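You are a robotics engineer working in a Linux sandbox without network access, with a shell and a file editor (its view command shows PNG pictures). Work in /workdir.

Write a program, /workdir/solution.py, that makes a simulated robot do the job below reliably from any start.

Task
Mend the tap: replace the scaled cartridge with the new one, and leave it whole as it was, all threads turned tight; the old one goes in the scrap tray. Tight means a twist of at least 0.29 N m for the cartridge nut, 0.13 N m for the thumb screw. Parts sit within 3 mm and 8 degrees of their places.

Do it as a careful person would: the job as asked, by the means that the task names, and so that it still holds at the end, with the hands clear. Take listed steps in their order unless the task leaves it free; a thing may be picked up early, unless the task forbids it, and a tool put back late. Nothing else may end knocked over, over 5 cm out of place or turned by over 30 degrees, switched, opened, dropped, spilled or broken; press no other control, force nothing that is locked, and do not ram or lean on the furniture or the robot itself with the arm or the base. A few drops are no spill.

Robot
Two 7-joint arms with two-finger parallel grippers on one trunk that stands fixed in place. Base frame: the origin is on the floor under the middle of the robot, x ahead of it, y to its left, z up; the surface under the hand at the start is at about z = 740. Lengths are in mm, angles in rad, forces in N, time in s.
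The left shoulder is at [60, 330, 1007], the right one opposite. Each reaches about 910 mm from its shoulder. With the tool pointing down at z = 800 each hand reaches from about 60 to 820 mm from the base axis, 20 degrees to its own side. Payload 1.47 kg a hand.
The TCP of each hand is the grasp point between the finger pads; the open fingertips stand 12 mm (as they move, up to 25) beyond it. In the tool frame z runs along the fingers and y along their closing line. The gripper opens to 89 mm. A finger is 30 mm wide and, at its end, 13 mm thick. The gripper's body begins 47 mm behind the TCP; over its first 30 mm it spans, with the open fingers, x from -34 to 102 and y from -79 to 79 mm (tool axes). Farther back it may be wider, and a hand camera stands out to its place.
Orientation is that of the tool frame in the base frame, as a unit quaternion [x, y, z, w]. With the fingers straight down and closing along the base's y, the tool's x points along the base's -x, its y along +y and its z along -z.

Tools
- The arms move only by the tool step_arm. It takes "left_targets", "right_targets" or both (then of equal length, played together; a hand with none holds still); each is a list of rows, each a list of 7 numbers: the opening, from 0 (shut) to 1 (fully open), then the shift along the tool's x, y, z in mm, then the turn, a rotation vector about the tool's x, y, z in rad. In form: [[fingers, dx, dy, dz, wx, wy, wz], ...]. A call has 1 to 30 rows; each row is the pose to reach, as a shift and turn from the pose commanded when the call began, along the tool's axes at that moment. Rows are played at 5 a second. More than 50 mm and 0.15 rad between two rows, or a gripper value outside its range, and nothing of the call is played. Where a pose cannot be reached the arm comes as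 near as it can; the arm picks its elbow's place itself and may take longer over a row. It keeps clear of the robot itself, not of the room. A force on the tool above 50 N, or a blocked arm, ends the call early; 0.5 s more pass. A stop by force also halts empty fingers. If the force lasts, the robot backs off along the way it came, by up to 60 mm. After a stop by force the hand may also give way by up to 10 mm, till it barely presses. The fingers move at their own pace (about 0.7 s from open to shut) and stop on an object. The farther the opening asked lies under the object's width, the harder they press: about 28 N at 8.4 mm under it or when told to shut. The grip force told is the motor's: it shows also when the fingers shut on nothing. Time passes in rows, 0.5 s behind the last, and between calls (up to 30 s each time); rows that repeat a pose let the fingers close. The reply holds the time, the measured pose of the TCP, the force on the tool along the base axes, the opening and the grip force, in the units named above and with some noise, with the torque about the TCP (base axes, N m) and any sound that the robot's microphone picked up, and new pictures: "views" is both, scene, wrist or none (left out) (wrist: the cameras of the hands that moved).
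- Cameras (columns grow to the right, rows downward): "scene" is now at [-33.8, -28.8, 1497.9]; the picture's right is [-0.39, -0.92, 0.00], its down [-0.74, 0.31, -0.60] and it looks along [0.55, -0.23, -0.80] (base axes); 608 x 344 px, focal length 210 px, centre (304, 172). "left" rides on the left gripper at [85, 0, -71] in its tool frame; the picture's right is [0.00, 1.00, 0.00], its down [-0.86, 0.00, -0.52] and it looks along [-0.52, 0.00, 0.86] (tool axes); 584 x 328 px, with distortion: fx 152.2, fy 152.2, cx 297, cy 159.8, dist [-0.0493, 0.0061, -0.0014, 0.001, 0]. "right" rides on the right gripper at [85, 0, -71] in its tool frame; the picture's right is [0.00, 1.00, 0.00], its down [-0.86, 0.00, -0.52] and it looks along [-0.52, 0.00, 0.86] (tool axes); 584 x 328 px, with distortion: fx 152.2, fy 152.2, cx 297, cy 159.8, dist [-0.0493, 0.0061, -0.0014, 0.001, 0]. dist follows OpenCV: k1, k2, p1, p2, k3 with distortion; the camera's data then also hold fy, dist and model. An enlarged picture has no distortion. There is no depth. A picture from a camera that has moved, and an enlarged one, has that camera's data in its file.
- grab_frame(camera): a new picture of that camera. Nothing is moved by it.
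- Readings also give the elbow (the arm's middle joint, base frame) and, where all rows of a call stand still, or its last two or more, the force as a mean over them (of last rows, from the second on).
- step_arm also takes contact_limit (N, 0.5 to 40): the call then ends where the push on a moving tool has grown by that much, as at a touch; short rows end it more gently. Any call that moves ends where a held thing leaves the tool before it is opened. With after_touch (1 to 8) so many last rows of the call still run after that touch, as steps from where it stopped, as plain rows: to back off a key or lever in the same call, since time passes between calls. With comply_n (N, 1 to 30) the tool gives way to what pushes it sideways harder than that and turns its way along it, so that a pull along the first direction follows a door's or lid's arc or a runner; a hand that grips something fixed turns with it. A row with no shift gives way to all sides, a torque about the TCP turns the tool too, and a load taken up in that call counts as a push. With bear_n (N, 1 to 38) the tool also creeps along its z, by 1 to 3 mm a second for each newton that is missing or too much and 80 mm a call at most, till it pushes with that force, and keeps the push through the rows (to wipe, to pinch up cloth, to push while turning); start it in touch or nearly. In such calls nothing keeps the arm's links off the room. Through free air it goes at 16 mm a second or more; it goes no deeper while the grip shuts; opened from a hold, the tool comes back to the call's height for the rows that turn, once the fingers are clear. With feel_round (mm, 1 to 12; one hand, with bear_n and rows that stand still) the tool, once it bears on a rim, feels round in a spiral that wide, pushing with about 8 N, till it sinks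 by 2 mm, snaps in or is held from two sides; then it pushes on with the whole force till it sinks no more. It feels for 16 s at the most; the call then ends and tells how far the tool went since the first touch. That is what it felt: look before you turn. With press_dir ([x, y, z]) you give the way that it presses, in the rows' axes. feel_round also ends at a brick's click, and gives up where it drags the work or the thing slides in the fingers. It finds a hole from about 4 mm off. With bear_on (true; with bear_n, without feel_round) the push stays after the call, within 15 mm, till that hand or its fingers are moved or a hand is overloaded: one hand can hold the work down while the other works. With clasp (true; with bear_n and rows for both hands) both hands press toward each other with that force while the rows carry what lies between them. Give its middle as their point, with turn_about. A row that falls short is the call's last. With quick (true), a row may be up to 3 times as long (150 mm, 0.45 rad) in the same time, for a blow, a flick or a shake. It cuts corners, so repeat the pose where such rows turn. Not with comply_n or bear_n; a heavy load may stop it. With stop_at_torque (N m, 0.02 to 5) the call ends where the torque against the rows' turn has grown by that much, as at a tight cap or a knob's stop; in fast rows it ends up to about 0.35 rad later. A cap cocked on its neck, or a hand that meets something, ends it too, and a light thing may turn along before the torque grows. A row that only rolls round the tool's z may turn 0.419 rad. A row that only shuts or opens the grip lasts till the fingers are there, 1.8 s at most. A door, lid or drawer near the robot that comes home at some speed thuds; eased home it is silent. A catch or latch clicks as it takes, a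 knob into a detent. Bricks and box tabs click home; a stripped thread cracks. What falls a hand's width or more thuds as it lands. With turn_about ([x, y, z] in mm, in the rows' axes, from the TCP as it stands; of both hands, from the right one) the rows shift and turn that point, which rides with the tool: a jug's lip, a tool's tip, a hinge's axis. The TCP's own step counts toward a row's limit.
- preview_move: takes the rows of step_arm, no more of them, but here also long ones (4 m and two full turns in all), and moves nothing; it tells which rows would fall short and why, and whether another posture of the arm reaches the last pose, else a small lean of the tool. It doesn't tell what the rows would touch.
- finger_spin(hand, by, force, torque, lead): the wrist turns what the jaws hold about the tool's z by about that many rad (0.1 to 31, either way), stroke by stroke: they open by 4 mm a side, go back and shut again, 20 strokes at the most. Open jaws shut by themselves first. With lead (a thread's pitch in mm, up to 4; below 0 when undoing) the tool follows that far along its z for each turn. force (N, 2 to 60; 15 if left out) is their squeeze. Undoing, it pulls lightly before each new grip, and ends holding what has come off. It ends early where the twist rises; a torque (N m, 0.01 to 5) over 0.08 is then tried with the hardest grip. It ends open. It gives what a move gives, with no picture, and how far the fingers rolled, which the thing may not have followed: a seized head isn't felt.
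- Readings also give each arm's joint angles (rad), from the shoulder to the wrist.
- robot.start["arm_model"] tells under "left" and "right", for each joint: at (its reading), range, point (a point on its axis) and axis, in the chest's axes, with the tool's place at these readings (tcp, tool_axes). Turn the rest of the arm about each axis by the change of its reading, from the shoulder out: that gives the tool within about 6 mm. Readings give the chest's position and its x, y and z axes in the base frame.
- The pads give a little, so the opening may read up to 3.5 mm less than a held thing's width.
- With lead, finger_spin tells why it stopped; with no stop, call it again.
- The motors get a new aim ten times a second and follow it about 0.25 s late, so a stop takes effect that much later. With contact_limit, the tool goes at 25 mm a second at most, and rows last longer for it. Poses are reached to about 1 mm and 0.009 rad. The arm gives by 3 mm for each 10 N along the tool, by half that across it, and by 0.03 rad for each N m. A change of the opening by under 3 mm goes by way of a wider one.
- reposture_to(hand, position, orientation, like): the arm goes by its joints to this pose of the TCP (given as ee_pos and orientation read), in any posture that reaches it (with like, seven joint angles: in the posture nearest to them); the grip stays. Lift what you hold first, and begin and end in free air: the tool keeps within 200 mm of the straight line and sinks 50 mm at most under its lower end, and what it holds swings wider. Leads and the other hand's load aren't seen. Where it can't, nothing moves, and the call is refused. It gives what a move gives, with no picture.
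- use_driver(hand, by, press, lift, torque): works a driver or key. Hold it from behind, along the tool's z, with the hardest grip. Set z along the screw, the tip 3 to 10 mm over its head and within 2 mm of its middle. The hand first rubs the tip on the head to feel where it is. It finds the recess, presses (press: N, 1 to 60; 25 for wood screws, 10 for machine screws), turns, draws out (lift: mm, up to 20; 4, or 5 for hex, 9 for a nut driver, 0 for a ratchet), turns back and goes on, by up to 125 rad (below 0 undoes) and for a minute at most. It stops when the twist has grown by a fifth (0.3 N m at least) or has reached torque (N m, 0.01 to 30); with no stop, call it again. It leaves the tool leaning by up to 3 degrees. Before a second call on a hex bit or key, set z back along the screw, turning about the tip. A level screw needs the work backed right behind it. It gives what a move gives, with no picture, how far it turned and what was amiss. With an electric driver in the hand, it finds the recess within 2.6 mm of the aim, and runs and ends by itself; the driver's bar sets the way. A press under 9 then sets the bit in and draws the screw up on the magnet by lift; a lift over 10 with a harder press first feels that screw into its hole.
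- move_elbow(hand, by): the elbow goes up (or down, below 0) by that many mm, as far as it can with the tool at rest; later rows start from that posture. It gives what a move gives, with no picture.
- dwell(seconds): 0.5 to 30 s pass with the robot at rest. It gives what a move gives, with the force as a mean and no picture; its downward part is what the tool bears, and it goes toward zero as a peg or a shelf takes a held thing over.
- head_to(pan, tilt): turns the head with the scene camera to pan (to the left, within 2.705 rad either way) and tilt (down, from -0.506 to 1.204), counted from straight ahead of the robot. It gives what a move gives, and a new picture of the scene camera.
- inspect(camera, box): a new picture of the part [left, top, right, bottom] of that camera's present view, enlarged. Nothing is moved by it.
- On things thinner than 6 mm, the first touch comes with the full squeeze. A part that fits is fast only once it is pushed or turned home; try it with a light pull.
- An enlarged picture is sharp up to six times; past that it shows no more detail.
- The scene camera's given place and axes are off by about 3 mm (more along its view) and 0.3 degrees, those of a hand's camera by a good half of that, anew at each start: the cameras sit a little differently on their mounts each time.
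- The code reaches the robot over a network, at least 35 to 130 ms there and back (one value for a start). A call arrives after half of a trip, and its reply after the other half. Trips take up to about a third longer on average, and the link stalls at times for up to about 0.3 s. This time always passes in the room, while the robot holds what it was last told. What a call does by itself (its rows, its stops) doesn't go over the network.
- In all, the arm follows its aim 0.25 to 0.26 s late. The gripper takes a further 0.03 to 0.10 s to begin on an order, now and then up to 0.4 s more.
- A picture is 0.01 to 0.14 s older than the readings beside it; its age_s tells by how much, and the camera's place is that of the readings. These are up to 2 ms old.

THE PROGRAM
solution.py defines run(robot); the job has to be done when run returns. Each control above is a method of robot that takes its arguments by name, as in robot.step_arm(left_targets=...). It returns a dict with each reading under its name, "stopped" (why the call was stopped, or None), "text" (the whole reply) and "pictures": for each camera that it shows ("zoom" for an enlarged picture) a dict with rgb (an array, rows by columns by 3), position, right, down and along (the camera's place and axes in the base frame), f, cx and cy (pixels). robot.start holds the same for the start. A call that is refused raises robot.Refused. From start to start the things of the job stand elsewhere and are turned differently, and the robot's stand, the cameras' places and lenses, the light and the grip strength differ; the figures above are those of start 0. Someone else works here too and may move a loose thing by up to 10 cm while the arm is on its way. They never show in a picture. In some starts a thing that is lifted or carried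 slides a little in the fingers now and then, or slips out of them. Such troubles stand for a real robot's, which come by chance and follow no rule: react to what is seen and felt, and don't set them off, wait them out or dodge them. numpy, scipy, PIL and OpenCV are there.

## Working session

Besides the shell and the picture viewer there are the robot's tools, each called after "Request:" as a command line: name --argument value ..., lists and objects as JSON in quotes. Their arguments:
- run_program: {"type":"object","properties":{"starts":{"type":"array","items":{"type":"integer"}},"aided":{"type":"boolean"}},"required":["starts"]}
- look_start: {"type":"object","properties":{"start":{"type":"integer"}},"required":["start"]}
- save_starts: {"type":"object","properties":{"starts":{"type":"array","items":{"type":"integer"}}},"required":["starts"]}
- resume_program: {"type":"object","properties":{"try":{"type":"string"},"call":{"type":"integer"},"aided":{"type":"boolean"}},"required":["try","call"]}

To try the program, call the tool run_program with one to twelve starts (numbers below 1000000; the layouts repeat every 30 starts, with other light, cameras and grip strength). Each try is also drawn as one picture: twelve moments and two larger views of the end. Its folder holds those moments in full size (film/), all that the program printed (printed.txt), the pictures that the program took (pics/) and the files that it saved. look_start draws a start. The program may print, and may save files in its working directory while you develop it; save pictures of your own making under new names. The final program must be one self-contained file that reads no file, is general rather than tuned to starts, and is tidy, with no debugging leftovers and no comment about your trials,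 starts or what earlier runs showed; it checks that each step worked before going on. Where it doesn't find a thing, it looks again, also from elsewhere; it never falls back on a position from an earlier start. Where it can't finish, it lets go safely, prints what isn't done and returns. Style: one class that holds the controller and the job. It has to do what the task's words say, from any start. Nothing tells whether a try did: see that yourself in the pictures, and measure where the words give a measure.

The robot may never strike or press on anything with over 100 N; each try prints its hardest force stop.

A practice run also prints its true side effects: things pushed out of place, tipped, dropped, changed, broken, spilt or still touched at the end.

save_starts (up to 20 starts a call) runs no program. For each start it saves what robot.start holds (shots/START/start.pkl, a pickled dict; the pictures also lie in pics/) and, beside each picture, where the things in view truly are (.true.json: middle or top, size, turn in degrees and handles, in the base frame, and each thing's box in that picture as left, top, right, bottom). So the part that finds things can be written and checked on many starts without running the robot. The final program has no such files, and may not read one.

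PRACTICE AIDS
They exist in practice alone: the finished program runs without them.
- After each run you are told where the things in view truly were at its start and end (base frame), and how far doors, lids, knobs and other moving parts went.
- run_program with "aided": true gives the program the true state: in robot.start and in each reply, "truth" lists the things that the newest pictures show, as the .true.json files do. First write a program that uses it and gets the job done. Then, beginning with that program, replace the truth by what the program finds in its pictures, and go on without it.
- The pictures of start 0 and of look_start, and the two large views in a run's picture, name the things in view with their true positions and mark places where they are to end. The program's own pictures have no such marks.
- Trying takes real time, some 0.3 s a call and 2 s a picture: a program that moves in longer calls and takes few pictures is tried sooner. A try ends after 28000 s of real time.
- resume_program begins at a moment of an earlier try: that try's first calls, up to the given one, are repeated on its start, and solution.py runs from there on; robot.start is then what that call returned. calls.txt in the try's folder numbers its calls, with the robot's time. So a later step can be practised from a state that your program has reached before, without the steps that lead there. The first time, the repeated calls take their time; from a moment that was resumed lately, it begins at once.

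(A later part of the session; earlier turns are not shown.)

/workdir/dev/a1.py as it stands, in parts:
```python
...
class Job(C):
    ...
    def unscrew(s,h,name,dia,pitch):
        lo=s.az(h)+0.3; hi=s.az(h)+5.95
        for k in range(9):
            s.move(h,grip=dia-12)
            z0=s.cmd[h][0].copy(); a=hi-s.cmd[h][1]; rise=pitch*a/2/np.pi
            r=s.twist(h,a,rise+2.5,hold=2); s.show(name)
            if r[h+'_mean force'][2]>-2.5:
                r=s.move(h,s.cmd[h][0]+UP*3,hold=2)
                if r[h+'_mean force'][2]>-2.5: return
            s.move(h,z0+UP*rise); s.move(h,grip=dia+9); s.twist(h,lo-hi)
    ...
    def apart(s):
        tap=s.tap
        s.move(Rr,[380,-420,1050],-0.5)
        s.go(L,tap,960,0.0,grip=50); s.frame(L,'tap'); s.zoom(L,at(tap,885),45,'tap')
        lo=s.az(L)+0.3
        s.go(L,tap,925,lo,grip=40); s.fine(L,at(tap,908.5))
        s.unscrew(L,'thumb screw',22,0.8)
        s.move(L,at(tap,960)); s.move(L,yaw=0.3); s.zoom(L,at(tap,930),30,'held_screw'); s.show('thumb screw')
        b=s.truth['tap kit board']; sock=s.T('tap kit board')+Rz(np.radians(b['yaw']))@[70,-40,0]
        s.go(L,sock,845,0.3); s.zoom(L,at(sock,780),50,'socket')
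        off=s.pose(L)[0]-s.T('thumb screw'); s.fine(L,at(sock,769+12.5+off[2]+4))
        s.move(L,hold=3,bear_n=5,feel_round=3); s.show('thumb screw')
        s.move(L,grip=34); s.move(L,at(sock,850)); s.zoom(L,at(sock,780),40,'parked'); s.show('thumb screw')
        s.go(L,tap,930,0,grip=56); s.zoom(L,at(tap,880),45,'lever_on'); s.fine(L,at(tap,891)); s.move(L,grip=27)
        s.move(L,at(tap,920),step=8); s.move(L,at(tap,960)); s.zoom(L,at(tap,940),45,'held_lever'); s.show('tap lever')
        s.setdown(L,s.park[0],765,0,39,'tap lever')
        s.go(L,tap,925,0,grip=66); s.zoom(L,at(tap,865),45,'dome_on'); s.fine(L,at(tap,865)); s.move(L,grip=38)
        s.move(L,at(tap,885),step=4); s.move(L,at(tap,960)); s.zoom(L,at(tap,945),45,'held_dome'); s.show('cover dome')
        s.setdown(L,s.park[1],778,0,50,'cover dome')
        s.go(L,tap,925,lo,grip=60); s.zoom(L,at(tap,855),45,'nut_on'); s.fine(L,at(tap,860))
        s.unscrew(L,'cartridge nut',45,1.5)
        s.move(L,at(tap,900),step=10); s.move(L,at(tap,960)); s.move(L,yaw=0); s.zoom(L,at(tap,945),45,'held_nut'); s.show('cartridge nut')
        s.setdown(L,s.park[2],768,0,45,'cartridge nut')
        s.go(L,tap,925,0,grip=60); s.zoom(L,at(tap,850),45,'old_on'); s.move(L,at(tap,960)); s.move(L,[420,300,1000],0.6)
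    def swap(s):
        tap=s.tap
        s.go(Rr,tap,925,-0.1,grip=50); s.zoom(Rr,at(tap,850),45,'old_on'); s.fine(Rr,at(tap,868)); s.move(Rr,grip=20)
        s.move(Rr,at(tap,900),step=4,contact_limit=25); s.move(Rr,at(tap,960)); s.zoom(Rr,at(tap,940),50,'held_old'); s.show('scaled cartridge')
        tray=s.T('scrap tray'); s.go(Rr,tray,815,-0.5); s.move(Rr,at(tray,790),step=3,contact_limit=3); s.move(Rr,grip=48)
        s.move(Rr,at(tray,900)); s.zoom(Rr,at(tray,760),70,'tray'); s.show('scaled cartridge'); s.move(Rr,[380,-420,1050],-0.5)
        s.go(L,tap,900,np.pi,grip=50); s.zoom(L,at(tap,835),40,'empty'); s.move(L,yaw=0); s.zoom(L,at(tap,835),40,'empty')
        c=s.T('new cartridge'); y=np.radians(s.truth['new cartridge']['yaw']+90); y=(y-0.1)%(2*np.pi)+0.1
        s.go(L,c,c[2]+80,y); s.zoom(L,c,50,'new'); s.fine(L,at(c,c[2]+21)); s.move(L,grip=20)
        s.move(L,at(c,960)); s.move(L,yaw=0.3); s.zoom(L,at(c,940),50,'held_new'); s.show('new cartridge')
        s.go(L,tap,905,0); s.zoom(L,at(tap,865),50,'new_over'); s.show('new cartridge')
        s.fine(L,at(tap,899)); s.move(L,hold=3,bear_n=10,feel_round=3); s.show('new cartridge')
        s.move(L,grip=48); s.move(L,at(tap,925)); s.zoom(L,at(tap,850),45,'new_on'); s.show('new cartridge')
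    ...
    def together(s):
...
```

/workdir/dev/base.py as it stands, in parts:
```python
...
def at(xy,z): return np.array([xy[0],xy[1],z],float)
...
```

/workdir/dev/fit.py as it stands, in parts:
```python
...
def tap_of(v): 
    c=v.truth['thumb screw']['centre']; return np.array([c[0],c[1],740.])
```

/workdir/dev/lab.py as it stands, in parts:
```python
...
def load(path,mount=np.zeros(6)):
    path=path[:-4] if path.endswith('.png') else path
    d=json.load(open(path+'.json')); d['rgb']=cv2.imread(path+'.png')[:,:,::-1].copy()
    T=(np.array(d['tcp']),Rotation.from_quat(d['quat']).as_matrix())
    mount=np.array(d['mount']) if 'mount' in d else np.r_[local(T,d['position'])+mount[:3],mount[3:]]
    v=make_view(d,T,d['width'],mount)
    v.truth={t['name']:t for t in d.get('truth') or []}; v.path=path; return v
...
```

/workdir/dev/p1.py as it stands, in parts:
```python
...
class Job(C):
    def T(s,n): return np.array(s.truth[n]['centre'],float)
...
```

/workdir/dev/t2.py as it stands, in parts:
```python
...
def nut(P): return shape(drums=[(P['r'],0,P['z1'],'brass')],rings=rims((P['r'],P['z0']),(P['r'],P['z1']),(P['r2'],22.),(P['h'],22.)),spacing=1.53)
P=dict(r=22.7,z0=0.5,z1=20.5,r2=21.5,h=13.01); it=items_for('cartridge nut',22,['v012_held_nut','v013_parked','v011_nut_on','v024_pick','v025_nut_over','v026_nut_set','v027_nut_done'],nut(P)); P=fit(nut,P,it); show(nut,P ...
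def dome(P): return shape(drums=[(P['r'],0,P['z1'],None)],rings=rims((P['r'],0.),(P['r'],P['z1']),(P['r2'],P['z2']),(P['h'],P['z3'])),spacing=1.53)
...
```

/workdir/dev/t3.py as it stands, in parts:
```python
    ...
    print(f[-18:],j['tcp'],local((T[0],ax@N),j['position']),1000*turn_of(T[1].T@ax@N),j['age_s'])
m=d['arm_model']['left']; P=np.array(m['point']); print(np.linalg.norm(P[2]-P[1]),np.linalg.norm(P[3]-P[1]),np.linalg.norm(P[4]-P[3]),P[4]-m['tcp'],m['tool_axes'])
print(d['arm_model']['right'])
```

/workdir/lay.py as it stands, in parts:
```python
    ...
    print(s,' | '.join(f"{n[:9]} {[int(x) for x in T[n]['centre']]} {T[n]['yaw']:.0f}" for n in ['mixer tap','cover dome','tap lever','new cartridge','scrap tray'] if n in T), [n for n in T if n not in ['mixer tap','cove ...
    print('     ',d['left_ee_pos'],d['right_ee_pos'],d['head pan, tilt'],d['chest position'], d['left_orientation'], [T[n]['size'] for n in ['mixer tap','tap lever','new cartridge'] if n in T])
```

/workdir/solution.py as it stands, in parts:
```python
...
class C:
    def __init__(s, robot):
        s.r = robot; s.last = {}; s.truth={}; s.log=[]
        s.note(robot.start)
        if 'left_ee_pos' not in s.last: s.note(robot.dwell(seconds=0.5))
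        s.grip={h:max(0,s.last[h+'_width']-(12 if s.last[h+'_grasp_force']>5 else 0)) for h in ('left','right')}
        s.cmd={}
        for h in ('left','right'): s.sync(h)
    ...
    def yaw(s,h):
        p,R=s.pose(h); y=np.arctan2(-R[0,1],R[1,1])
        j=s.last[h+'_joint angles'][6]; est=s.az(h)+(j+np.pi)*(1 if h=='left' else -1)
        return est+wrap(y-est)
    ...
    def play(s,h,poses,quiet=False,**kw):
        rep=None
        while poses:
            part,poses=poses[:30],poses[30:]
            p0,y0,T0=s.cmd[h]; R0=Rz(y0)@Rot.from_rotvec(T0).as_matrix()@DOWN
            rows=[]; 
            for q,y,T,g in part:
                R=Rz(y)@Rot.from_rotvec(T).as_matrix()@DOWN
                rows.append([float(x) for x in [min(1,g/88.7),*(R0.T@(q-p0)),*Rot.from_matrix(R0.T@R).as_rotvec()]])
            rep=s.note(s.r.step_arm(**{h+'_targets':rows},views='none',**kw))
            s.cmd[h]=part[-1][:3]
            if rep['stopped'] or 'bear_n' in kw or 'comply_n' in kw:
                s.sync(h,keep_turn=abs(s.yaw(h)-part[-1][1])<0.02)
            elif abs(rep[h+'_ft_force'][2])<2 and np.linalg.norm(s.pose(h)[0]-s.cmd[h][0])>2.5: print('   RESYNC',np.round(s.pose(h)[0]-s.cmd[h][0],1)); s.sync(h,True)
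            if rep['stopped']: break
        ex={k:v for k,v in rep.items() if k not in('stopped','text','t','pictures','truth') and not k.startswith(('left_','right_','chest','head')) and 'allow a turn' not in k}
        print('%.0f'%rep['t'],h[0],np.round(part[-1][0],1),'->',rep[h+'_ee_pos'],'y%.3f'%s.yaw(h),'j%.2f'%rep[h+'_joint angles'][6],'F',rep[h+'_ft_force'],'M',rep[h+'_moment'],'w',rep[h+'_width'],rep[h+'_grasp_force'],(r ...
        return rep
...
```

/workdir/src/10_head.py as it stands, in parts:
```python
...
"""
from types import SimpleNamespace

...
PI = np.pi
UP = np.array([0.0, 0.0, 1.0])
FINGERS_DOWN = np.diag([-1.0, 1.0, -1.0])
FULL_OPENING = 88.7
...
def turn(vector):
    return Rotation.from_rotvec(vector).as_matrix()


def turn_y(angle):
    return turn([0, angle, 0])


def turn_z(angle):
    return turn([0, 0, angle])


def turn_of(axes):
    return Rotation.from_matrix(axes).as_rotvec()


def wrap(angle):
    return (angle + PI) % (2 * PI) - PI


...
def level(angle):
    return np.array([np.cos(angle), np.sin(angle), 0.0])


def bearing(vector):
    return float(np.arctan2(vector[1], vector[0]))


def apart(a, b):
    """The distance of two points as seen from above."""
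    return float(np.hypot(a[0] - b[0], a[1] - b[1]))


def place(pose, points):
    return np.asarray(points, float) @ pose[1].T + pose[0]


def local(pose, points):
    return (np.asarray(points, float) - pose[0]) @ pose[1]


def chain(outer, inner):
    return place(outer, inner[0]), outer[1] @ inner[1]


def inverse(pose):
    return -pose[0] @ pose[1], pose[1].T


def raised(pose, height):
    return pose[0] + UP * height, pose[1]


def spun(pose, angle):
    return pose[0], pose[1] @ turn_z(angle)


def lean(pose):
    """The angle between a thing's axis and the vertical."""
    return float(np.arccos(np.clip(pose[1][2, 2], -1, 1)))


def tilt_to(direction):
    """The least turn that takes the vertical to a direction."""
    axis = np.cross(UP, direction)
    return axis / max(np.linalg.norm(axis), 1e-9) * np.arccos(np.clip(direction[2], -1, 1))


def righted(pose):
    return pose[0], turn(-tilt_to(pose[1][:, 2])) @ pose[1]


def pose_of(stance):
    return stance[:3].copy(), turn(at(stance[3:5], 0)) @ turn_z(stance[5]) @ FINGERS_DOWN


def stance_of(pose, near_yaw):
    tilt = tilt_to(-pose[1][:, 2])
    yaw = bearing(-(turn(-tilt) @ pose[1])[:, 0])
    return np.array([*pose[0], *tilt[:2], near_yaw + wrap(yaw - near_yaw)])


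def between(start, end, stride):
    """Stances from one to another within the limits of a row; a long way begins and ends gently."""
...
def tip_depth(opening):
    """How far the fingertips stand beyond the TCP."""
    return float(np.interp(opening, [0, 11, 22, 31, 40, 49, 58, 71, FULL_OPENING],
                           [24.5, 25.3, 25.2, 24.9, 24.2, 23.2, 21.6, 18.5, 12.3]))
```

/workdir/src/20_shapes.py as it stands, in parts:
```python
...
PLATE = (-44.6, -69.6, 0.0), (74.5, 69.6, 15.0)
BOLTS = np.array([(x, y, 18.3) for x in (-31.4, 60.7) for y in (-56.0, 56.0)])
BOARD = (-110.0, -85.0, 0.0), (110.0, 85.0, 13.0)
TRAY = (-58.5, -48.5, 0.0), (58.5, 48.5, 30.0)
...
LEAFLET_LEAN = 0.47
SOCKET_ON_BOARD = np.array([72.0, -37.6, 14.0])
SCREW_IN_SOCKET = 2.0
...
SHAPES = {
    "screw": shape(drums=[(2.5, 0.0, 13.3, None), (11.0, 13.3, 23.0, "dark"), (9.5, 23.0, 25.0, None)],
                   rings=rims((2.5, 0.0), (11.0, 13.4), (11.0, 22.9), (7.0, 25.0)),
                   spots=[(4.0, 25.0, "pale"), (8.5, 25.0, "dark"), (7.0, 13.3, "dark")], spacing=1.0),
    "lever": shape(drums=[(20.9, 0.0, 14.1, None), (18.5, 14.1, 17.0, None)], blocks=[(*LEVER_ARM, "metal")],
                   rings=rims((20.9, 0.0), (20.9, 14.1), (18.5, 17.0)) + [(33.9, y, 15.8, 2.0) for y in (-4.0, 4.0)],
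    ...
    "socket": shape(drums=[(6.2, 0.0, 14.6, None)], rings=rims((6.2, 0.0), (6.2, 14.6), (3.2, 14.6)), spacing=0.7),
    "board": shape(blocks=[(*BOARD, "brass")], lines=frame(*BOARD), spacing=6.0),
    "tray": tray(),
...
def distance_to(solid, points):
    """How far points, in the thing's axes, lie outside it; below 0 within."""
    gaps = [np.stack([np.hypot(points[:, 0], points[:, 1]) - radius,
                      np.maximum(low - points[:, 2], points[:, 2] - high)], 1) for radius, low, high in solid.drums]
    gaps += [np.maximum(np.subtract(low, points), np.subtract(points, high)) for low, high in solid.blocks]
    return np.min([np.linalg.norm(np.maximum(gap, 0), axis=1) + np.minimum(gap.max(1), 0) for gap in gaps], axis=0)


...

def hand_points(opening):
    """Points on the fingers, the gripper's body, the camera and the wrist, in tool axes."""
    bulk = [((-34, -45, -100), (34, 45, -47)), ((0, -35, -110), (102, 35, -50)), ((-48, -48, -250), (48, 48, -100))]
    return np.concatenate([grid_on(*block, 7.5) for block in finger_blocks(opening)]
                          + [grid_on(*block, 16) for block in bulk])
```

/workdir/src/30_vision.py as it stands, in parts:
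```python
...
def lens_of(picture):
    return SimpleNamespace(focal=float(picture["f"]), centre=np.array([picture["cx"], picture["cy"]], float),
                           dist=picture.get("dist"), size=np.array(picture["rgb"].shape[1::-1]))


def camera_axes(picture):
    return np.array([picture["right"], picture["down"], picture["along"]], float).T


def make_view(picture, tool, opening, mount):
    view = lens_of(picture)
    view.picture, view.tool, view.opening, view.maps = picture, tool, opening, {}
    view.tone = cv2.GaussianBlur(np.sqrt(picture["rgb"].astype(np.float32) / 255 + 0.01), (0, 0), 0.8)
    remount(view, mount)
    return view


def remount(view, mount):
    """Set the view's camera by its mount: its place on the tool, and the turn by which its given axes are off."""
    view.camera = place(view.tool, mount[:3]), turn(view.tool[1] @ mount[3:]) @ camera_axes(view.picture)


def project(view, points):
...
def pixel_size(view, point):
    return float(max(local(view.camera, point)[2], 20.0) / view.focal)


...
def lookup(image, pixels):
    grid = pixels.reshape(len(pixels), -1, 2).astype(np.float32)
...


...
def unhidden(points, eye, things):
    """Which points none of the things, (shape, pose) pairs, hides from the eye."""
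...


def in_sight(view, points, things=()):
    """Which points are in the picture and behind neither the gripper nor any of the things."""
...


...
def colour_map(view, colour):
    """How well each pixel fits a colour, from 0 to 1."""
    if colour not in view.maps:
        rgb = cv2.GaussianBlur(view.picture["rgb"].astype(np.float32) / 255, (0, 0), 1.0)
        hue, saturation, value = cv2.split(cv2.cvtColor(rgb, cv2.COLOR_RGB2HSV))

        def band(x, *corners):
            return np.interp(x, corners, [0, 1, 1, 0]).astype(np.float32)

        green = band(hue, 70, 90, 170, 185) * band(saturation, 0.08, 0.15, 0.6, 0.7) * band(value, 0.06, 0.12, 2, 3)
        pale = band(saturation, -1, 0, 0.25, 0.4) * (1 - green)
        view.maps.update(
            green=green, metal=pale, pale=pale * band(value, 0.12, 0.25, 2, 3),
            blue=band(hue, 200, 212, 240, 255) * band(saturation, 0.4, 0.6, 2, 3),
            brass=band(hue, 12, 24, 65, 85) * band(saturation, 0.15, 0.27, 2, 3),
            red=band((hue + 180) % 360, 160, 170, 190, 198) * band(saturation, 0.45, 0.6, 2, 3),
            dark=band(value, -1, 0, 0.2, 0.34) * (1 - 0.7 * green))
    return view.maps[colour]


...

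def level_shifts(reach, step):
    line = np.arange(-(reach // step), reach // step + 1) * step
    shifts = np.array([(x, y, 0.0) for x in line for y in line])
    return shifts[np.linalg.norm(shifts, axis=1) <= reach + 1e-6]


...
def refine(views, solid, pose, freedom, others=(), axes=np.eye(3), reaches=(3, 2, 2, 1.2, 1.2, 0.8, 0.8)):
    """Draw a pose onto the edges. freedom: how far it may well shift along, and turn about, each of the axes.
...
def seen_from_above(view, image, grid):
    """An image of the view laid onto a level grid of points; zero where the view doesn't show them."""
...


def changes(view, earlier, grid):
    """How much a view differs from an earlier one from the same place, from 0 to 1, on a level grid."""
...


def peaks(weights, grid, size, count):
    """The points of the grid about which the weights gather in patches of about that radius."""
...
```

View /workdir/pics/a.png

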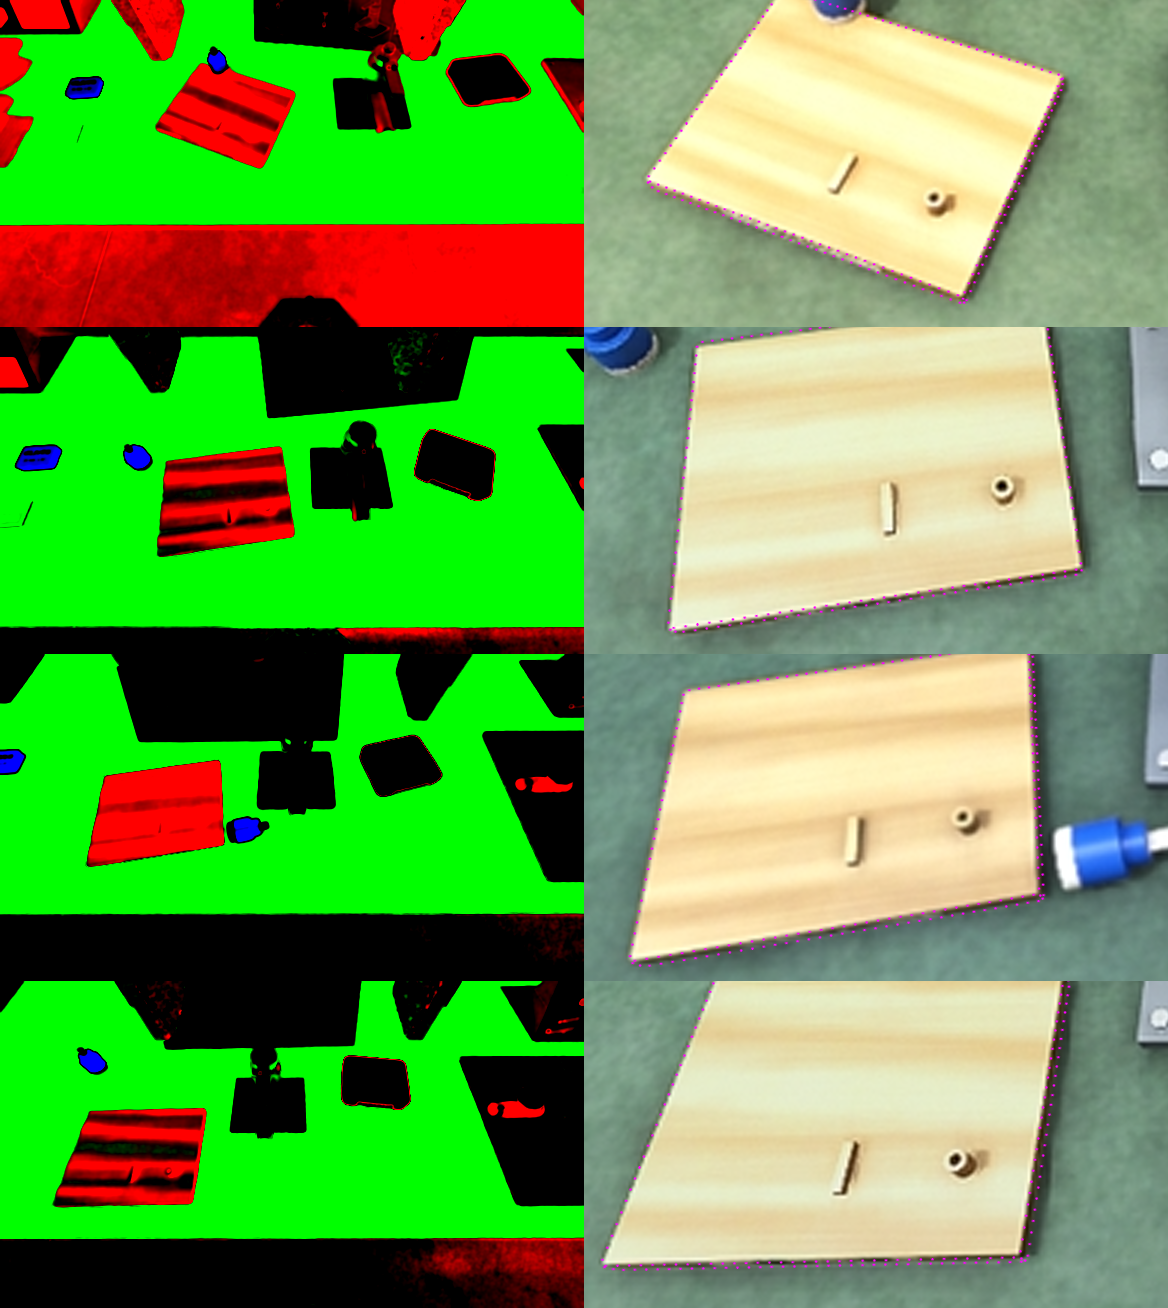

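```bash
cd /workdir && cat > dev/t5.py <<'E'
exec(open('/workdir/dev/lab.py').read())
import pickle
R={k:[] for k in ('mat','board','new','tray','clip')}
for s in range(30):
    d=pickle.load(open(f'shots/{s}/start.pkl','rb')); T={}
    for f in glob.glob(f'shots/{s}/pics/*.true.json'):
        for t in json.load(open(f))['things']: T[t['name']]=t
    c=np.array(T['cover dome']['centre'])
    for h in ('left','right'):
        tool=(np.array(d[h+'_ee_pos']),Rotation.from_quat(d[h+'_orientation']).as_matrix()); pic=d['pictures'][h]
        v=make_view(pic,tool,88,np.r_[local(tool,pic['position']),0,0,0]); hsv=cv2.cvtColor(cv2.GaussianBlur(pic['rgb'].astype(np.float32)/255,(0,0),1),cv2.COLOR_RGB2HSV)
        def add(k,P):
            P=np.array(P,float); P=P[in_sight(v,P)]
            if len(P): R[k].append(np.median(lookup(hsv,project(v,P)[:,None])[:,0],0))
        for y in (-300,-100,450): add('mat',[at(c+[x,y+dy,0],740) for x in (-200,-170) for dy in (-10,0,10)])
        if 'tap kit board' in T:
            b=T['tap kit board']
            for dx in (-50,0,50): add('board',[at(b['centre'],754)+[dx,dy,0] for dy in (-40,0,40)])
        add('new',[np.array(T['new cartridge']['centre'])-[0,0,3]])
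        if 'scrap tray' in T: add('tray',[at(T['scrap tray']['centre'],750)])
        if 'clip pack' in T: add('clip',[np.array(T['clip pack']['centre'])+[dx,dy,0] for dx in (-12,12) for dy in (-12,12)])
for k,r in R.items(): print(k,len(r),np.percentile(r,[0,3,50,97,100],axis=0).T.tolist() if 0 else np.round(np.percentile(r,[0,3,50,97,100],axis=0).T,2).ravel())
E
python3 dev/t5.py
```

```text
mat 177 [ 83.25  94.87 126.33 157.78 164.33   0.15   0.16   0.21   0.25   0.3    0.23   0.25   0.41   0.76   0.92]
board 168 [ 33.81  38.38  47.74  67.73 273.1    0.     0.11   0.28   0.42   0.51   0.55   0.78   0.99   1.     1.  ]
new 59 [216.63 217.11 222.33 227.2  233.55   0.16   0.22   0.71   0.83   0.86   0.32   0.39   0.63   0.98   0.99]
tray 55 [0.41 0.78 2.63 3.62 4.16 0.68 0.68 0.75 0.81 0.84 0.57 0.59 0.75 0.91 1.  ]
clip 2 [127.47 127.53 128.53 129.53 129.59   0.39   0.39   0.4    0.41   0.41   0.81   0.82   0.87   0.92   0.92]
```

```bash
cd /workdir && python3 - <<'E'
s=open('src/30_vision.py').read()
s=s.replace("band(saturation, 0.08, 0.15, 0.6, 0.7)","band(saturation, 0.07, 0.12, 0.38, 0.48)")
s=s.replace("band(saturation, 0.4, 0.6, 2, 3),","band(saturation, 0.32, 0.52, 2, 3),")
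s=s.replace("""            red=band""","""            wood=band(hue, 15, 25, 70, 85) * band(saturation, 0.03, 0.1, 0.6, 0.7) * band(value, 0.4, 0.55, 2, 3),
            red=band""")
open('src/30_vision.py','w').write(s)
s=open('src/20_shapes.py').read()
s=s.replace('(*BOARD, "brass")','(*BOARD, "wood")')
s=s.rstrip()+'''


def resting(name, point, axes):
    """The pose of a thing, turned to these axes, that rests on a level surface with its middle over a point."""
    solid = SHAPES[name]
    return at(point - axes[:, 2] * solid.middle[2], point[2] - (solid.points @ axes[2]).min()), axes


def ways_to_rest(name, point):
    """A thing's poses at a point: standing, lying and upside down, each turned all ways."""
    around = np.arange(0, 2 * PI, PI / 10)
    leans = {"screw": [(1.1, around), (PI / 2, around), (PI, [0])],
             "lever": [(0.1, np.arange(0, 2 * PI, PI / 20)), (PI, np.arange(0, 2 * PI, PI / 20))],
             "dome": [(0, [0]), (PI / 2, around), (PI, [0])], "nut": [(0, [0]), (PI / 2, around), (PI, [0])],
             "new": [(0, [0, PI / 4]), (PI / 2, around)], "old": [(0, [0, PI / 4]), (PI / 2, around)],
             "board": [(0, np.arange(0, PI, 0.1))], "tray": [(0, np.arange(0, PI, 0.1))]}[name]
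    return [resting(name, point, turn_z(yaw) @ turn_y(slant)) for slant, yaws in leans for yaw in yaws]


def middle_of(name, pose):
    return place(pose, UP * SHAPES[name].middle[2])


'''
open('src/20_shapes.py','w').write(s)
s=open('src/30_vision.py').read()
s=s.replace('''def level_shifts(reach, step):''','''def level_grid(xs, ys, z=0.0):
    return np.stack(np.meshgrid(xs, ys, [z]), -1)[:, :, 0].astype(float)


def level_shifts(reach, step):''').replace("shifts = np.array([(x, y, 0.0) for x in line for y in line])","shifts = level_grid(line, line).reshape(-1, 3)")
open('src/30_vision.py','w').write(s)
E
cat > src/40_job.py <<'E'
# ---------------------------------------------------------------- the job

def part(label, seat, width, tips, waist, entry, loose=0.0, pitch=0.0, tight=0.0, angles=None):
    """What the hands need to know of a part.

    seat: its height over the table when home; tips, waist: how far over its underside the fingertips
    end when it stands, and where they take it when it lies; entry, loose: how far over its seat it
    meets a narrow fit, and is let go; angles: where the camera may be, counted from its key or arm.
    """
    return SimpleNamespace(label=label, seat=seat, width=width, tips=tips, waist=waist, entry=entry,
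                           loose=loose, pitch=pitch, tight=tight, angles=angles)


KEYED = (0, 0.3, -0.25, 0.6, PI, PI + 0.35, PI - 0.35, PI + 0.7, PI - 0.7)
PARTS = {
    "screw": part("thumb screw", 129.0, 22.0, 15.0, 18.5, 13.0, loose=3.2, pitch=0.8, tight=0.13),
    "lever": part("lever", 125.0, 39.0, 2.5, 8.5, 16.0, angles=(0, 0.3, -0.25, PI, PI + 0.3, PI - 0.3)),
    "dome": part("cover dome", 88.0, 50.0, 8.0, 21.0, 26.0, loose=10.0),
    "nut": part("cartridge nut", 92.0, 45.0, 3.5, 14.0, 16.0, loose=4.6, pitch=1.5, tight=0.29),
    "old": part("old cartridge", 75.0, 34.0, 28.0, 26.0, 26.0),
    "new": part("new cartridge", 75.0, 34.0, 23.0, 26.0, 26.0, loose=3.0, angles=KEYED),
}
COLOURS = {"new": "blue", "tray": "red", "board": "wood"}
SIDES = {"left": 1, "right": -1}
FACING = np.diag([1.0, -1.0, -1.0])
ROLL_LIMIT = 2.8
LONGEST_STRETCH = 647.0
CONVINCING = 0.33
STILL = np.zeros((1, 3))


class TapMender:
    def __init__(self, robot):
        self.robot, self.state = robot, dict(robot.start)
        self.aims, self.openings, self.lenses, self.mounts, self.shoulders = {}, {}, {}, {}, {}
        for self.hand in SIDES:
            picture, tool = robot.start["pictures"][self.hand], self.tool()
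            self.aims[self.hand], self.openings[self.hand] = self.stance(), FULL_OPENING
            self.lenses[self.hand] = lens_of(picture)
            self.lenses[self.hand].camera = chain(inverse(tool), (picture["position"], camera_axes(picture)))
            self.mounts[self.hand] = np.r_[self.lenses[self.hand].camera[0], 0, 0, 0]
            self.shoulders[self.hand] = np.add(self.state["chest position"], np.dot(
                robot.start["arm_model"][self.hand]["point"][0], self.state["chest axes"]))
        self.table = 740.0
        self.poses, self.last_seen = {}, {}
        self.stations, self.references = [], []
        self.grid = self.mat = None
        self.held = self.grasp = None

    # ------------------------------------------------------------ the arms

    def call(self, control, **arguments):
        reply = getattr(self.robot, control)(**arguments)
        self.state.update(reply)
        return reply

    def reading(self, name):
        return self.state[f"{self.hand}_{name}"]

    def tool(self):
        return np.array(self.reading("ee_pos"), float), Rotation.from_quat(self.reading("orientation")).as_matrix()

    def stance(self):
        """The measured stance; the last joint tells in which turn its yaw lies."""
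        tool = self.tool()
        roll = SIDES[self.hand] * (PI + self.reading("joint angles")[6])
        return stance_of(tool, bearing(tool[0] - self.reading("elbow")) + roll)

    def middle_yaw(self, point):
        return bearing(point - self.shoulders[self.hand]) + SIDES[self.hand] * PI

    def stance_for(self, pose):
        return stance_of(pose, self.middle_yaw(pose[0]))

    def stretch(self, pose):
        """How far the wrist is from the shoulder."""
        wrist = local(pose, self.shoulders[self.hand]) + [0, 0, 247]
        return float(np.hypot(np.hypot(*wrist[:2]) - 76, wrist[2]))

    def reaches(self, pose):
        roll = self.stance_for(pose)[5] - self.middle_yaw(pose[0])
        return 170 < self.stretch(pose) < LONGEST_STRETCH and abs(roll) < ROLL_LIMIT - 0.04

    def within_reach(self, pose, lowest):
        while self.stretch(pose) > LONGEST_STRETCH and pose[0][2] > lowest + 2:
            pose = raised(pose, -2)
        return pose

    def rows(self, stances):
        start = pose_of(self.aims[self.hand])
        return [[float(value) for value in (min(self.openings[self.hand] / FULL_OPENING, 1), *local(start, stance[:3]),
                                            *turn_of(start[1].T @ pose_of(stance)[1]))] for stance in stances]

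    def play(self, stances, **guards):
        """Go through the stances. Tells whether a guard ended the move; any other stop is a failure."""
        for first in range(0, len(stances), 30):
            batch = stances[first:first + 30]
            stopped = self.call("step_arm", **{f"{self.hand}_targets": self.rows(batch)}, views="none", **guards)["stopped"]
            aim = self.aims[self.hand] = batch[-1].copy()
            actual = self.stance()
            actual[:3] -= np.multiply(self.reading("ft_force"), [0.15, 0.15, 0.3])
            if stopped or "bear_n" in guards or np.linalg.norm(actual[:3] - aim[:3]) > 5:
                along = slice(0, 3) if apart(actual, aim) > 1.5 else slice(2, 3)
                aim[along] = actual[along]
            if np.abs(actual[3:] - aim[3:]).max() > 0.03:
                aim[3:] = actual[3:]
            if self.held and (self.reading("width") < 3 or "left the tool" in (stopped or "")):
                label = PARTS[self.held].label
                self.last_seen[self.held] = place(self.tool(), self.grasp[0])
                self.held = None
                raise RuntimeError(f"the {label} slipped out of the fingers")
            if stopped and not guards:
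                raise RuntimeError(f"the {self.hand} arm was stopped: {stopped}")
            if stopped:
                return True
        return False

    def move(self, pose, stride=40, hold=0, **guards):
        stances = between(self.aims[self.hand], stance_of(pose, self.aims[self.hand][5]), stride)
        return self.play(stances + stances[-1:] * hold, **guards)

    def shift(self, up=0.0, roll=0.0, stride=40, hold=0, **guards):
        stances = between(self.aims[self.hand], self.aims[self.hand] + [0, 0, up, 0, 0, roll], stride)
        return self.play(stances + stances[-1:] * hold, **guards)

    def grip(self, opening):
        self.openings[self.hand] = min(opening, FULL_OPENING)
        self.shift()

    def settle(self, pose, tolerance=0.3):
        """Bring the measured pose onto the wanted one; what the arm was off by is allowed for from then on."""
        for _ in range(4):
            error = stance_of(pose, self.aims[self.hand][5]) - self.stance()
            if np.hypot(*error[:2]) < tolerance and abs(error[2]) < 0.7 and np.abs(error[3:]).max() < 0.012:
                return
            self.aims[self.hand] -= 0.8 * error
            self.move(pose)

    def clearance(self, tool, opening=None, ignore=()):
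        """How far the hand, and what it holds, is from the table and the known things."""
        points = hand_points(round(self.reading("width") if opening is None else opening))
        if self.held:
            points = np.concatenate([points, place(self.grasp, SHAPES[self.held].points[::2])])
        points = place(tool, points)
        least = points[:, 2].min() - self.table
        for solid, pose in self.things(*ignore):
            near = points[np.linalg.norm(points - place(pose, solid.middle), axis=1) < solid.size + 90]
            least = min(least, distance_to(solid, local(pose, near)).min(initial=least))
        return least

    def travel(self, pose, opening=None):
        """Go up, across and down to a pose in free air, high enough to clear what is in the way."""
        if opening is not None:
            self.openings[self.hand] = min(opening, FULL_OPENING)
        width = self.reading("width") if self.held else self.openings[self.hand]
        start, goal = self.aims[self.hand].copy(), self.stance_for(pose)
        hang = max(25.0, place(self.grasp, SHAPES[self.held].points)[:, 2].max() if self.held else 0)
        height = max(start[2], goal[2], self.table + hang + 90 if apart(start, goal) > 70 else 0)
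        for height in np.arange(height, height + 200, 10):
            first, last = (np.r_[self.within_reach((at(end, height), pose_of(end)[1]), end[2])[0], end[3:]]
                           for end in (start, goal))
            rolled, on_the_way = first.copy(), 0.14 * apart(start, goal) / 40 + 0.3
            rolled[5] = np.clip(np.clip(first[5], goal[5] - on_the_way, goal[5] + on_the_way),
                                *(self.middle_yaw(first[:3]) + np.array([-ROLL_LIMIT, ROLL_LIMIT])))
            if all(self.clearance(pose_of(stance), width) > 7
                   for stance in between(first, rolled, 15) + between(rolled, last, 15)):
                break
        corners, stride = [start, first, rolled, last, goal], 30 if self.held else 45
        self.play([stance for a, b in zip(corners, corners[1:]) if np.abs(a - b).max() > 0.01
                   for stance in between(a, b, stride)] + [goal])

    def use(self, hand):
        """Work with this hand from now on; the other one draws back to its own side."""
        if hand != self.hand:
            self.stand_by()
            self.hand = hand

    def stand_by(self):
        side = SIDES[self.hand]
        self.travel((at(self.shoulders[self.hand] + [270, side * 110, 0], self.table + 360),
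                     turn_z(side * 0.95) @ FINGERS_DOWN), FULL_OPENING)

    # ------------------------------------------------------------ looking

    def things(self, *but):
        return [(SHAPES[name], pose) for name, pose in self.poses.items() if name not in but]

    def picture(self, centre, half):
        """An enlarged view about a pixel of the hand's camera, half as many pixels to each side."""
        size = self.lenses[self.hand].size
        half = np.minimum(half * size / size[1], size / 2)
        centre = np.clip(centre, half, size - half)
        reply = self.robot.inspect(camera=self.hand, box=[int(x) for x in (*(centre - half), *(centre + half))])
        return make_view(reply["pictures"]["zoom"], self.tool(), self.reading("width"), self.mounts[self.hand])

    def look(self, point, radius):
        lens, point = self.lenses[self.hand], local(self.tool(), point)
        return self.picture(project(lens, point), max(radius / pixel_size(lens, point), 24))

    def overview(self, station):
        hand, position, yaw = station
        self.use(hand)
        self.travel(self.within_reach((position, turn_z(yaw) @ FINGERS_DOWN), self.table + 200),
                    None if self.held else FULL_OPENING)
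        lens = self.lenses[hand]
        return self.picture(lens.centre - [0, 0.17 * lens.focal], 0.55 * lens.focal)

    def find_tap(self):
        """Find the tap roughly, by its plate, from above the table."""
        for y in (60, 260, -60):
            station = ("left", np.array([360.0, y, self.table + 410]), 0.0 if y < 100 else 0.4)
            view = self.overview(station)
            poses = [(np.array([520.0, y - 60, self.table]), turn_z(PI + angle)) for angle in np.arange(-3, 4) * 0.15]
            shifts = level_grid(np.arange(-230, 231, 7), np.arange(-330, 331, 7)).reshape(-1, 3)
            pose, score = spot([view], SHAPES["body"], poses, shifts, (10, 10, 0, 0, 0, 0.2), count=5)
            if score > CONVINCING:
                self.put_tap(pose)
                self.stations, self.references = [station], [view]
                return
        raise RuntimeError("the tap was not found")

    def put_tap(self, pose):
        self.poses["body"], self.table = pose, pose[0][2]
        self.poses.update({name: self.seat(name) for name in PARTS if name != "new"})

    def seat(self, name):
        return raised(self.poses["body"], PARTS[name].seat)

    def calibrate(self, hand, looks, doubt):
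        """Look at the tap from several sides and solve for its pose and for the camera's mount together.

        looks: (yaw from the wrist's middle, tilt toward the shoulder); doubt: how far off the tap may be.
        """
        self.use(hand)
        tap, given, views = self.poses["body"], self.mounts[hand], []
        top = place(self.seat("screw"), UP * 25)
        for roll, tilt in looks:
            up = np.cos(tilt) * UP + np.sin(tilt) * level(bearing(self.shoulders[hand] - top))
            axes = turn(tilt_to(up)) @ turn_z(self.middle_yaw(top) + roll) @ FINGERS_DOWN
            self.travel((top + 42 * up, axes), FULL_OPENING)
            views.append(self.look(top - UP * 60, 105))

        def unpack(x):
            for view in views:
                remount(view, given + x[:6])
            return tap[0] + x[6:9], turn_z(x[9]) @ tap[1]

        def misfit(x):
            pose = unpack(x)
            return np.concatenate([(project(view, place(pose, points)) - pixels).ravel() * weight
                                   for view, points, pixels, weight in marks] + [x / spread])

        spread, x = np.array([2, 2, 2, 0.004, 0.004, 0.004, doubt, doubt, doubt, doubt / 100]), np.zeros(10)
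        for reach in (18, 3, 1):
            self.put_tap(unpack(x))
            marks = []
            for view in views:
                for name, points, weight in (("screw", UP[None] * 24, 2.5), ("body", BOLTS, 1.0)):
                    pose, score = spot([view], SHAPES[name], [self.poses[name]], level_shifts(reach, 1),
                                       (3, 3, 0, 0, 0, 0.03 * (name == "body")), self.things(name, "old"))
                    points = points[in_sight(view, place(pose, points), self.things(name))]
                    if score > CONVINCING and len(points):
                        marks.append((view, local(self.poses["body"], place(self.poses[name], points)),
                                      project(view, place(pose, points)), weight))
            if len(marks) <= len(views):
                raise RuntimeError("the tap could not be measured")
            x = least_squares(misfit, x, x_scale=spread, loss="soft_l1").x
        self.put_tap(unpack(x))
        self.mounts[hand] = given + x[:6]
        for station, view in zip(self.stations, self.references):
            if station[0] == hand:
                remount(view, self.mounts[hand])

    def note_station(self, hand, ahead, aside, height, yaw):
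        self.stations.append((hand, self.poses["body"][0] + [ahead, aside, height], yaw))
        self.references.append(self.overview(self.stations[-1]))

    def survey(self):
        """Find the tap and what stands about it, and keep pictures of the table to compare with later."""
        for hand in ("left", "right"):
            self.hand = hand
            self.stand_by()
            self.call("move_elbow", hand=hand, by=300)
        self.hand = "left"
        self.find_tap()
        self.find_leaflet()
        self.calibrate("left", [(-2.4, 0), (-1.3, 0.35), (0, 0), (1.3, 0.35), (2.0, 0)], 10.0)
        self.note_station("left", -20, 20, 300, PI)
        self.note_station("left", -130, 300, 380, 0.75)
        self.calibrate("right", [(2.2, 0), (0.6, 0), (-1.0, 0)], 0.1)
        self.note_station("right", -130, -230, 380, -0.6)
        tap = self.poses["body"][0]
        self.grid = level_grid(tap[0] + np.arange(-330, 261, 3), tap[1] + np.arange(-480, 601, 3), self.table)
        self.mat = np.max([seen_from_above(view, colour_map(view, "green"), self.grid) for view in self.references], 0) > 0.5
        for name in ("tray", "board"):
            guesses = [fit for view in self.references for fit in self.candidates(name, view, None, False)]
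            if guesses:
                self.poses[name] = max(guesses, key=lambda fit: fit[1])[0]

    def find_leaflet(self):
        poses = [chain(self.poses["body"], (np.array([-140.0, -30, 0]), turn_z(angle) @ turn_y(-LEAFLET_LEAN)))
                 for angle in np.arange(-4, 5) * 0.05]
        shifts = level_grid(np.arange(-80, 81, 6), np.arange(-170, 171, 6)).reshape(-1, 3)
        pose, score = spot(self.references[:1], SHAPES["leaflet"], poses, shifts, (10, 10, 0, 0, 0, 0.1), self.things())
        if score > CONVINCING:
            self.poses["leaflet"] = pose

    def floor_at(self, point):
        """The height of the level surface under a point."""
        for name, (low, high), top in (("board", BOARD, 14.0), ("body", PLATE, PLATE[1][2]), ("tray", TRAY, 4.0)):
            if name in self.poses:
                x, y, _ = local(self.poses[name], point)
                if low[0] < x < high[0] and low[1] < y < high[1]:
                    return self.table + top
        return self.table

    def rests_near(self, name, view, point, reach):
        """The best fit of a thing that rests, any way up, near where the view shows a point."""
        solid, eye, poses = SHAPES[name], view.camera[0], []
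        floors = {self.floor_at(point + level(a) * 20) for a in range(6)} if name in PARTS else {self.table}
        for floor in floors:
            for pose in ways_to_rest(name, at(point, floor)):
                centre = place(pose, solid.middle)
                seen_at = eye + (point - eye) * (centre[2] - eye[2]) / (point[2] - eye[2])
                poses.append((pose[0] + seen_at - centre, pose[1]))
        tilt = 0.1 * (name in PARTS)
        return spot([view], solid, poses, level_shifts(reach, max(reach / 8, 2)), (10, 10, 0.3, tilt, tilt, 0.2),
                    self.things(name), count=6 if name in PARTS else 3)

    def candidates(self, name, view, earlier, closer):
        """Fits of a thing at the places where its colour shows or the table has changed, the best first."""
        solid, grid = SHAPES[name], self.grid + UP * 18
        weights = seen_from_above(view, colour_map(view, COLOURS[name]), grid) if name in COLOURS else changes(view, earlier, grid)
        points = peaks(weights, grid, 0.8 * min(solid.size, 30) if name in PARTS else 0.8 * solid.size, 9 if name not in COLOURS else 3)
        if name not in COLOURS:
            for other in set(PARTS) & set(self.poses) - {name}:
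                known = project(view, place(self.poses[other], SHAPES[other].points))
                points = [point for point in points
                          if np.linalg.norm(known - project(view, point), axis=1).min() * pixel_size(view, point) > 8]
            points = sorted(points, key=lambda point: apart(point, self.last_seen[name]))[:5]
        reach = max(0.45 * solid.size, 18)
        fits = [self.rests_near(name, self.look(point, solid.size + 45) if closer else view, point, reach) for point in points]
        return sorted((fit for fit in fits if fit[1] > 0.8 * CONVINCING), key=lambda fit: -fit[1])

    def search(self, name):
        """Yield places where a thing may be, from one station after the other."""
        order = list(zip(self.stations, self.references))
        if name in self.last_seen:
            order.sort(key=lambda entry: apart(entry[0][1] + level(entry[0][2]) * 100, self.last_seen[name]))
        for station, earlier in order:
            if not self.held or station[0] == self.hand:
                for pose, _ in self.candidates(name, self.overview(station), earlier, name in PARTS)[:2]:
                    yield pose

    def hand_for(self, name, point):
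        """The left hand, or for the old cartridge the right, unless only the other one reaches."""
        first, second = ("right", "left") if name == "old" else ("left", "right")
        return first if apart(point, self.shoulders[first]) < max(705, apart(point, self.shoulders[second])) else second

    def look_at(self, name, pose, yaw=None, shun=()):
        """Hold the camera over a thing, on a side from which it shows well, and take a picture."""
        solid, others = SHAPES[name], self.things(name)
        points, choices = place(pose, solid.points), []
        above = at(middle_of(name, pose), points[:, 2].max() + 42)
        wish = self.aims[self.hand][5] if yaw is None else self.middle_yaw(above) + wrap(yaw - self.middle_yaw(above))
        for angle in [wish, *(self.middle_yaw(above) + np.linspace(-2.6, 2.6, 9))]:
            tool = (above, turn_z(angle) @ FINGERS_DOWN)
            while self.clearance(tool, FULL_OPENING) < 12 and tool[0][2] < above[2] + 200:
                tool = raised(tool, 10)
            cost = (10 * (1 - unhidden(points, place(tool, self.mounts[self.hand][:3]), others).mean())
                    + 0.5 * abs(angle - wish) + 0.02 * (tool[0][2] - above[2]) + 100 * (not self.reaches(tool))
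                    + sum(6 * max(0, 1.5 - abs(wrap(angle - stance_of(view.tool, 0)[5]))) for view in shun))
            choices.append((cost, tool))
        self.travel(min(choices, key=lambda choice: choice[0])[1], FULL_OPENING)
        return self.look(place(pose, solid.middle), solid.size + 25)

    def examine(self, name, guess, trusted):
        """Measure a part near a guess. One view will do for a standing part that is where it was left."""
        solid, others = SHAPES[name], self.things(name)
        self.use(self.hand_for(name, guess[0]))
        keyed = PARTS[name].angles is not None and lean(guess) < 0.45
        views = [self.look_at(name, guess, bearing(-guess[1][:, 0]) if keyed else None)]
        tilt = 0.04 if name == "lever" else 0.01
        poses = [spun(guess, angle) for angle in ((0, 0.1, -0.1) if name == "lever" else (0,))]
        pose, score = spot(views, solid, poses, level_shifts(14, 1), (3, 3, 0.3, tilt, tilt, 0.1), others)
        if not (trusted and lean(guess) < 0.2 and score > CONVINCING + 0.05 and apart(pose[0], guess[0]) < 4):
            if not self.on_tap(guess):
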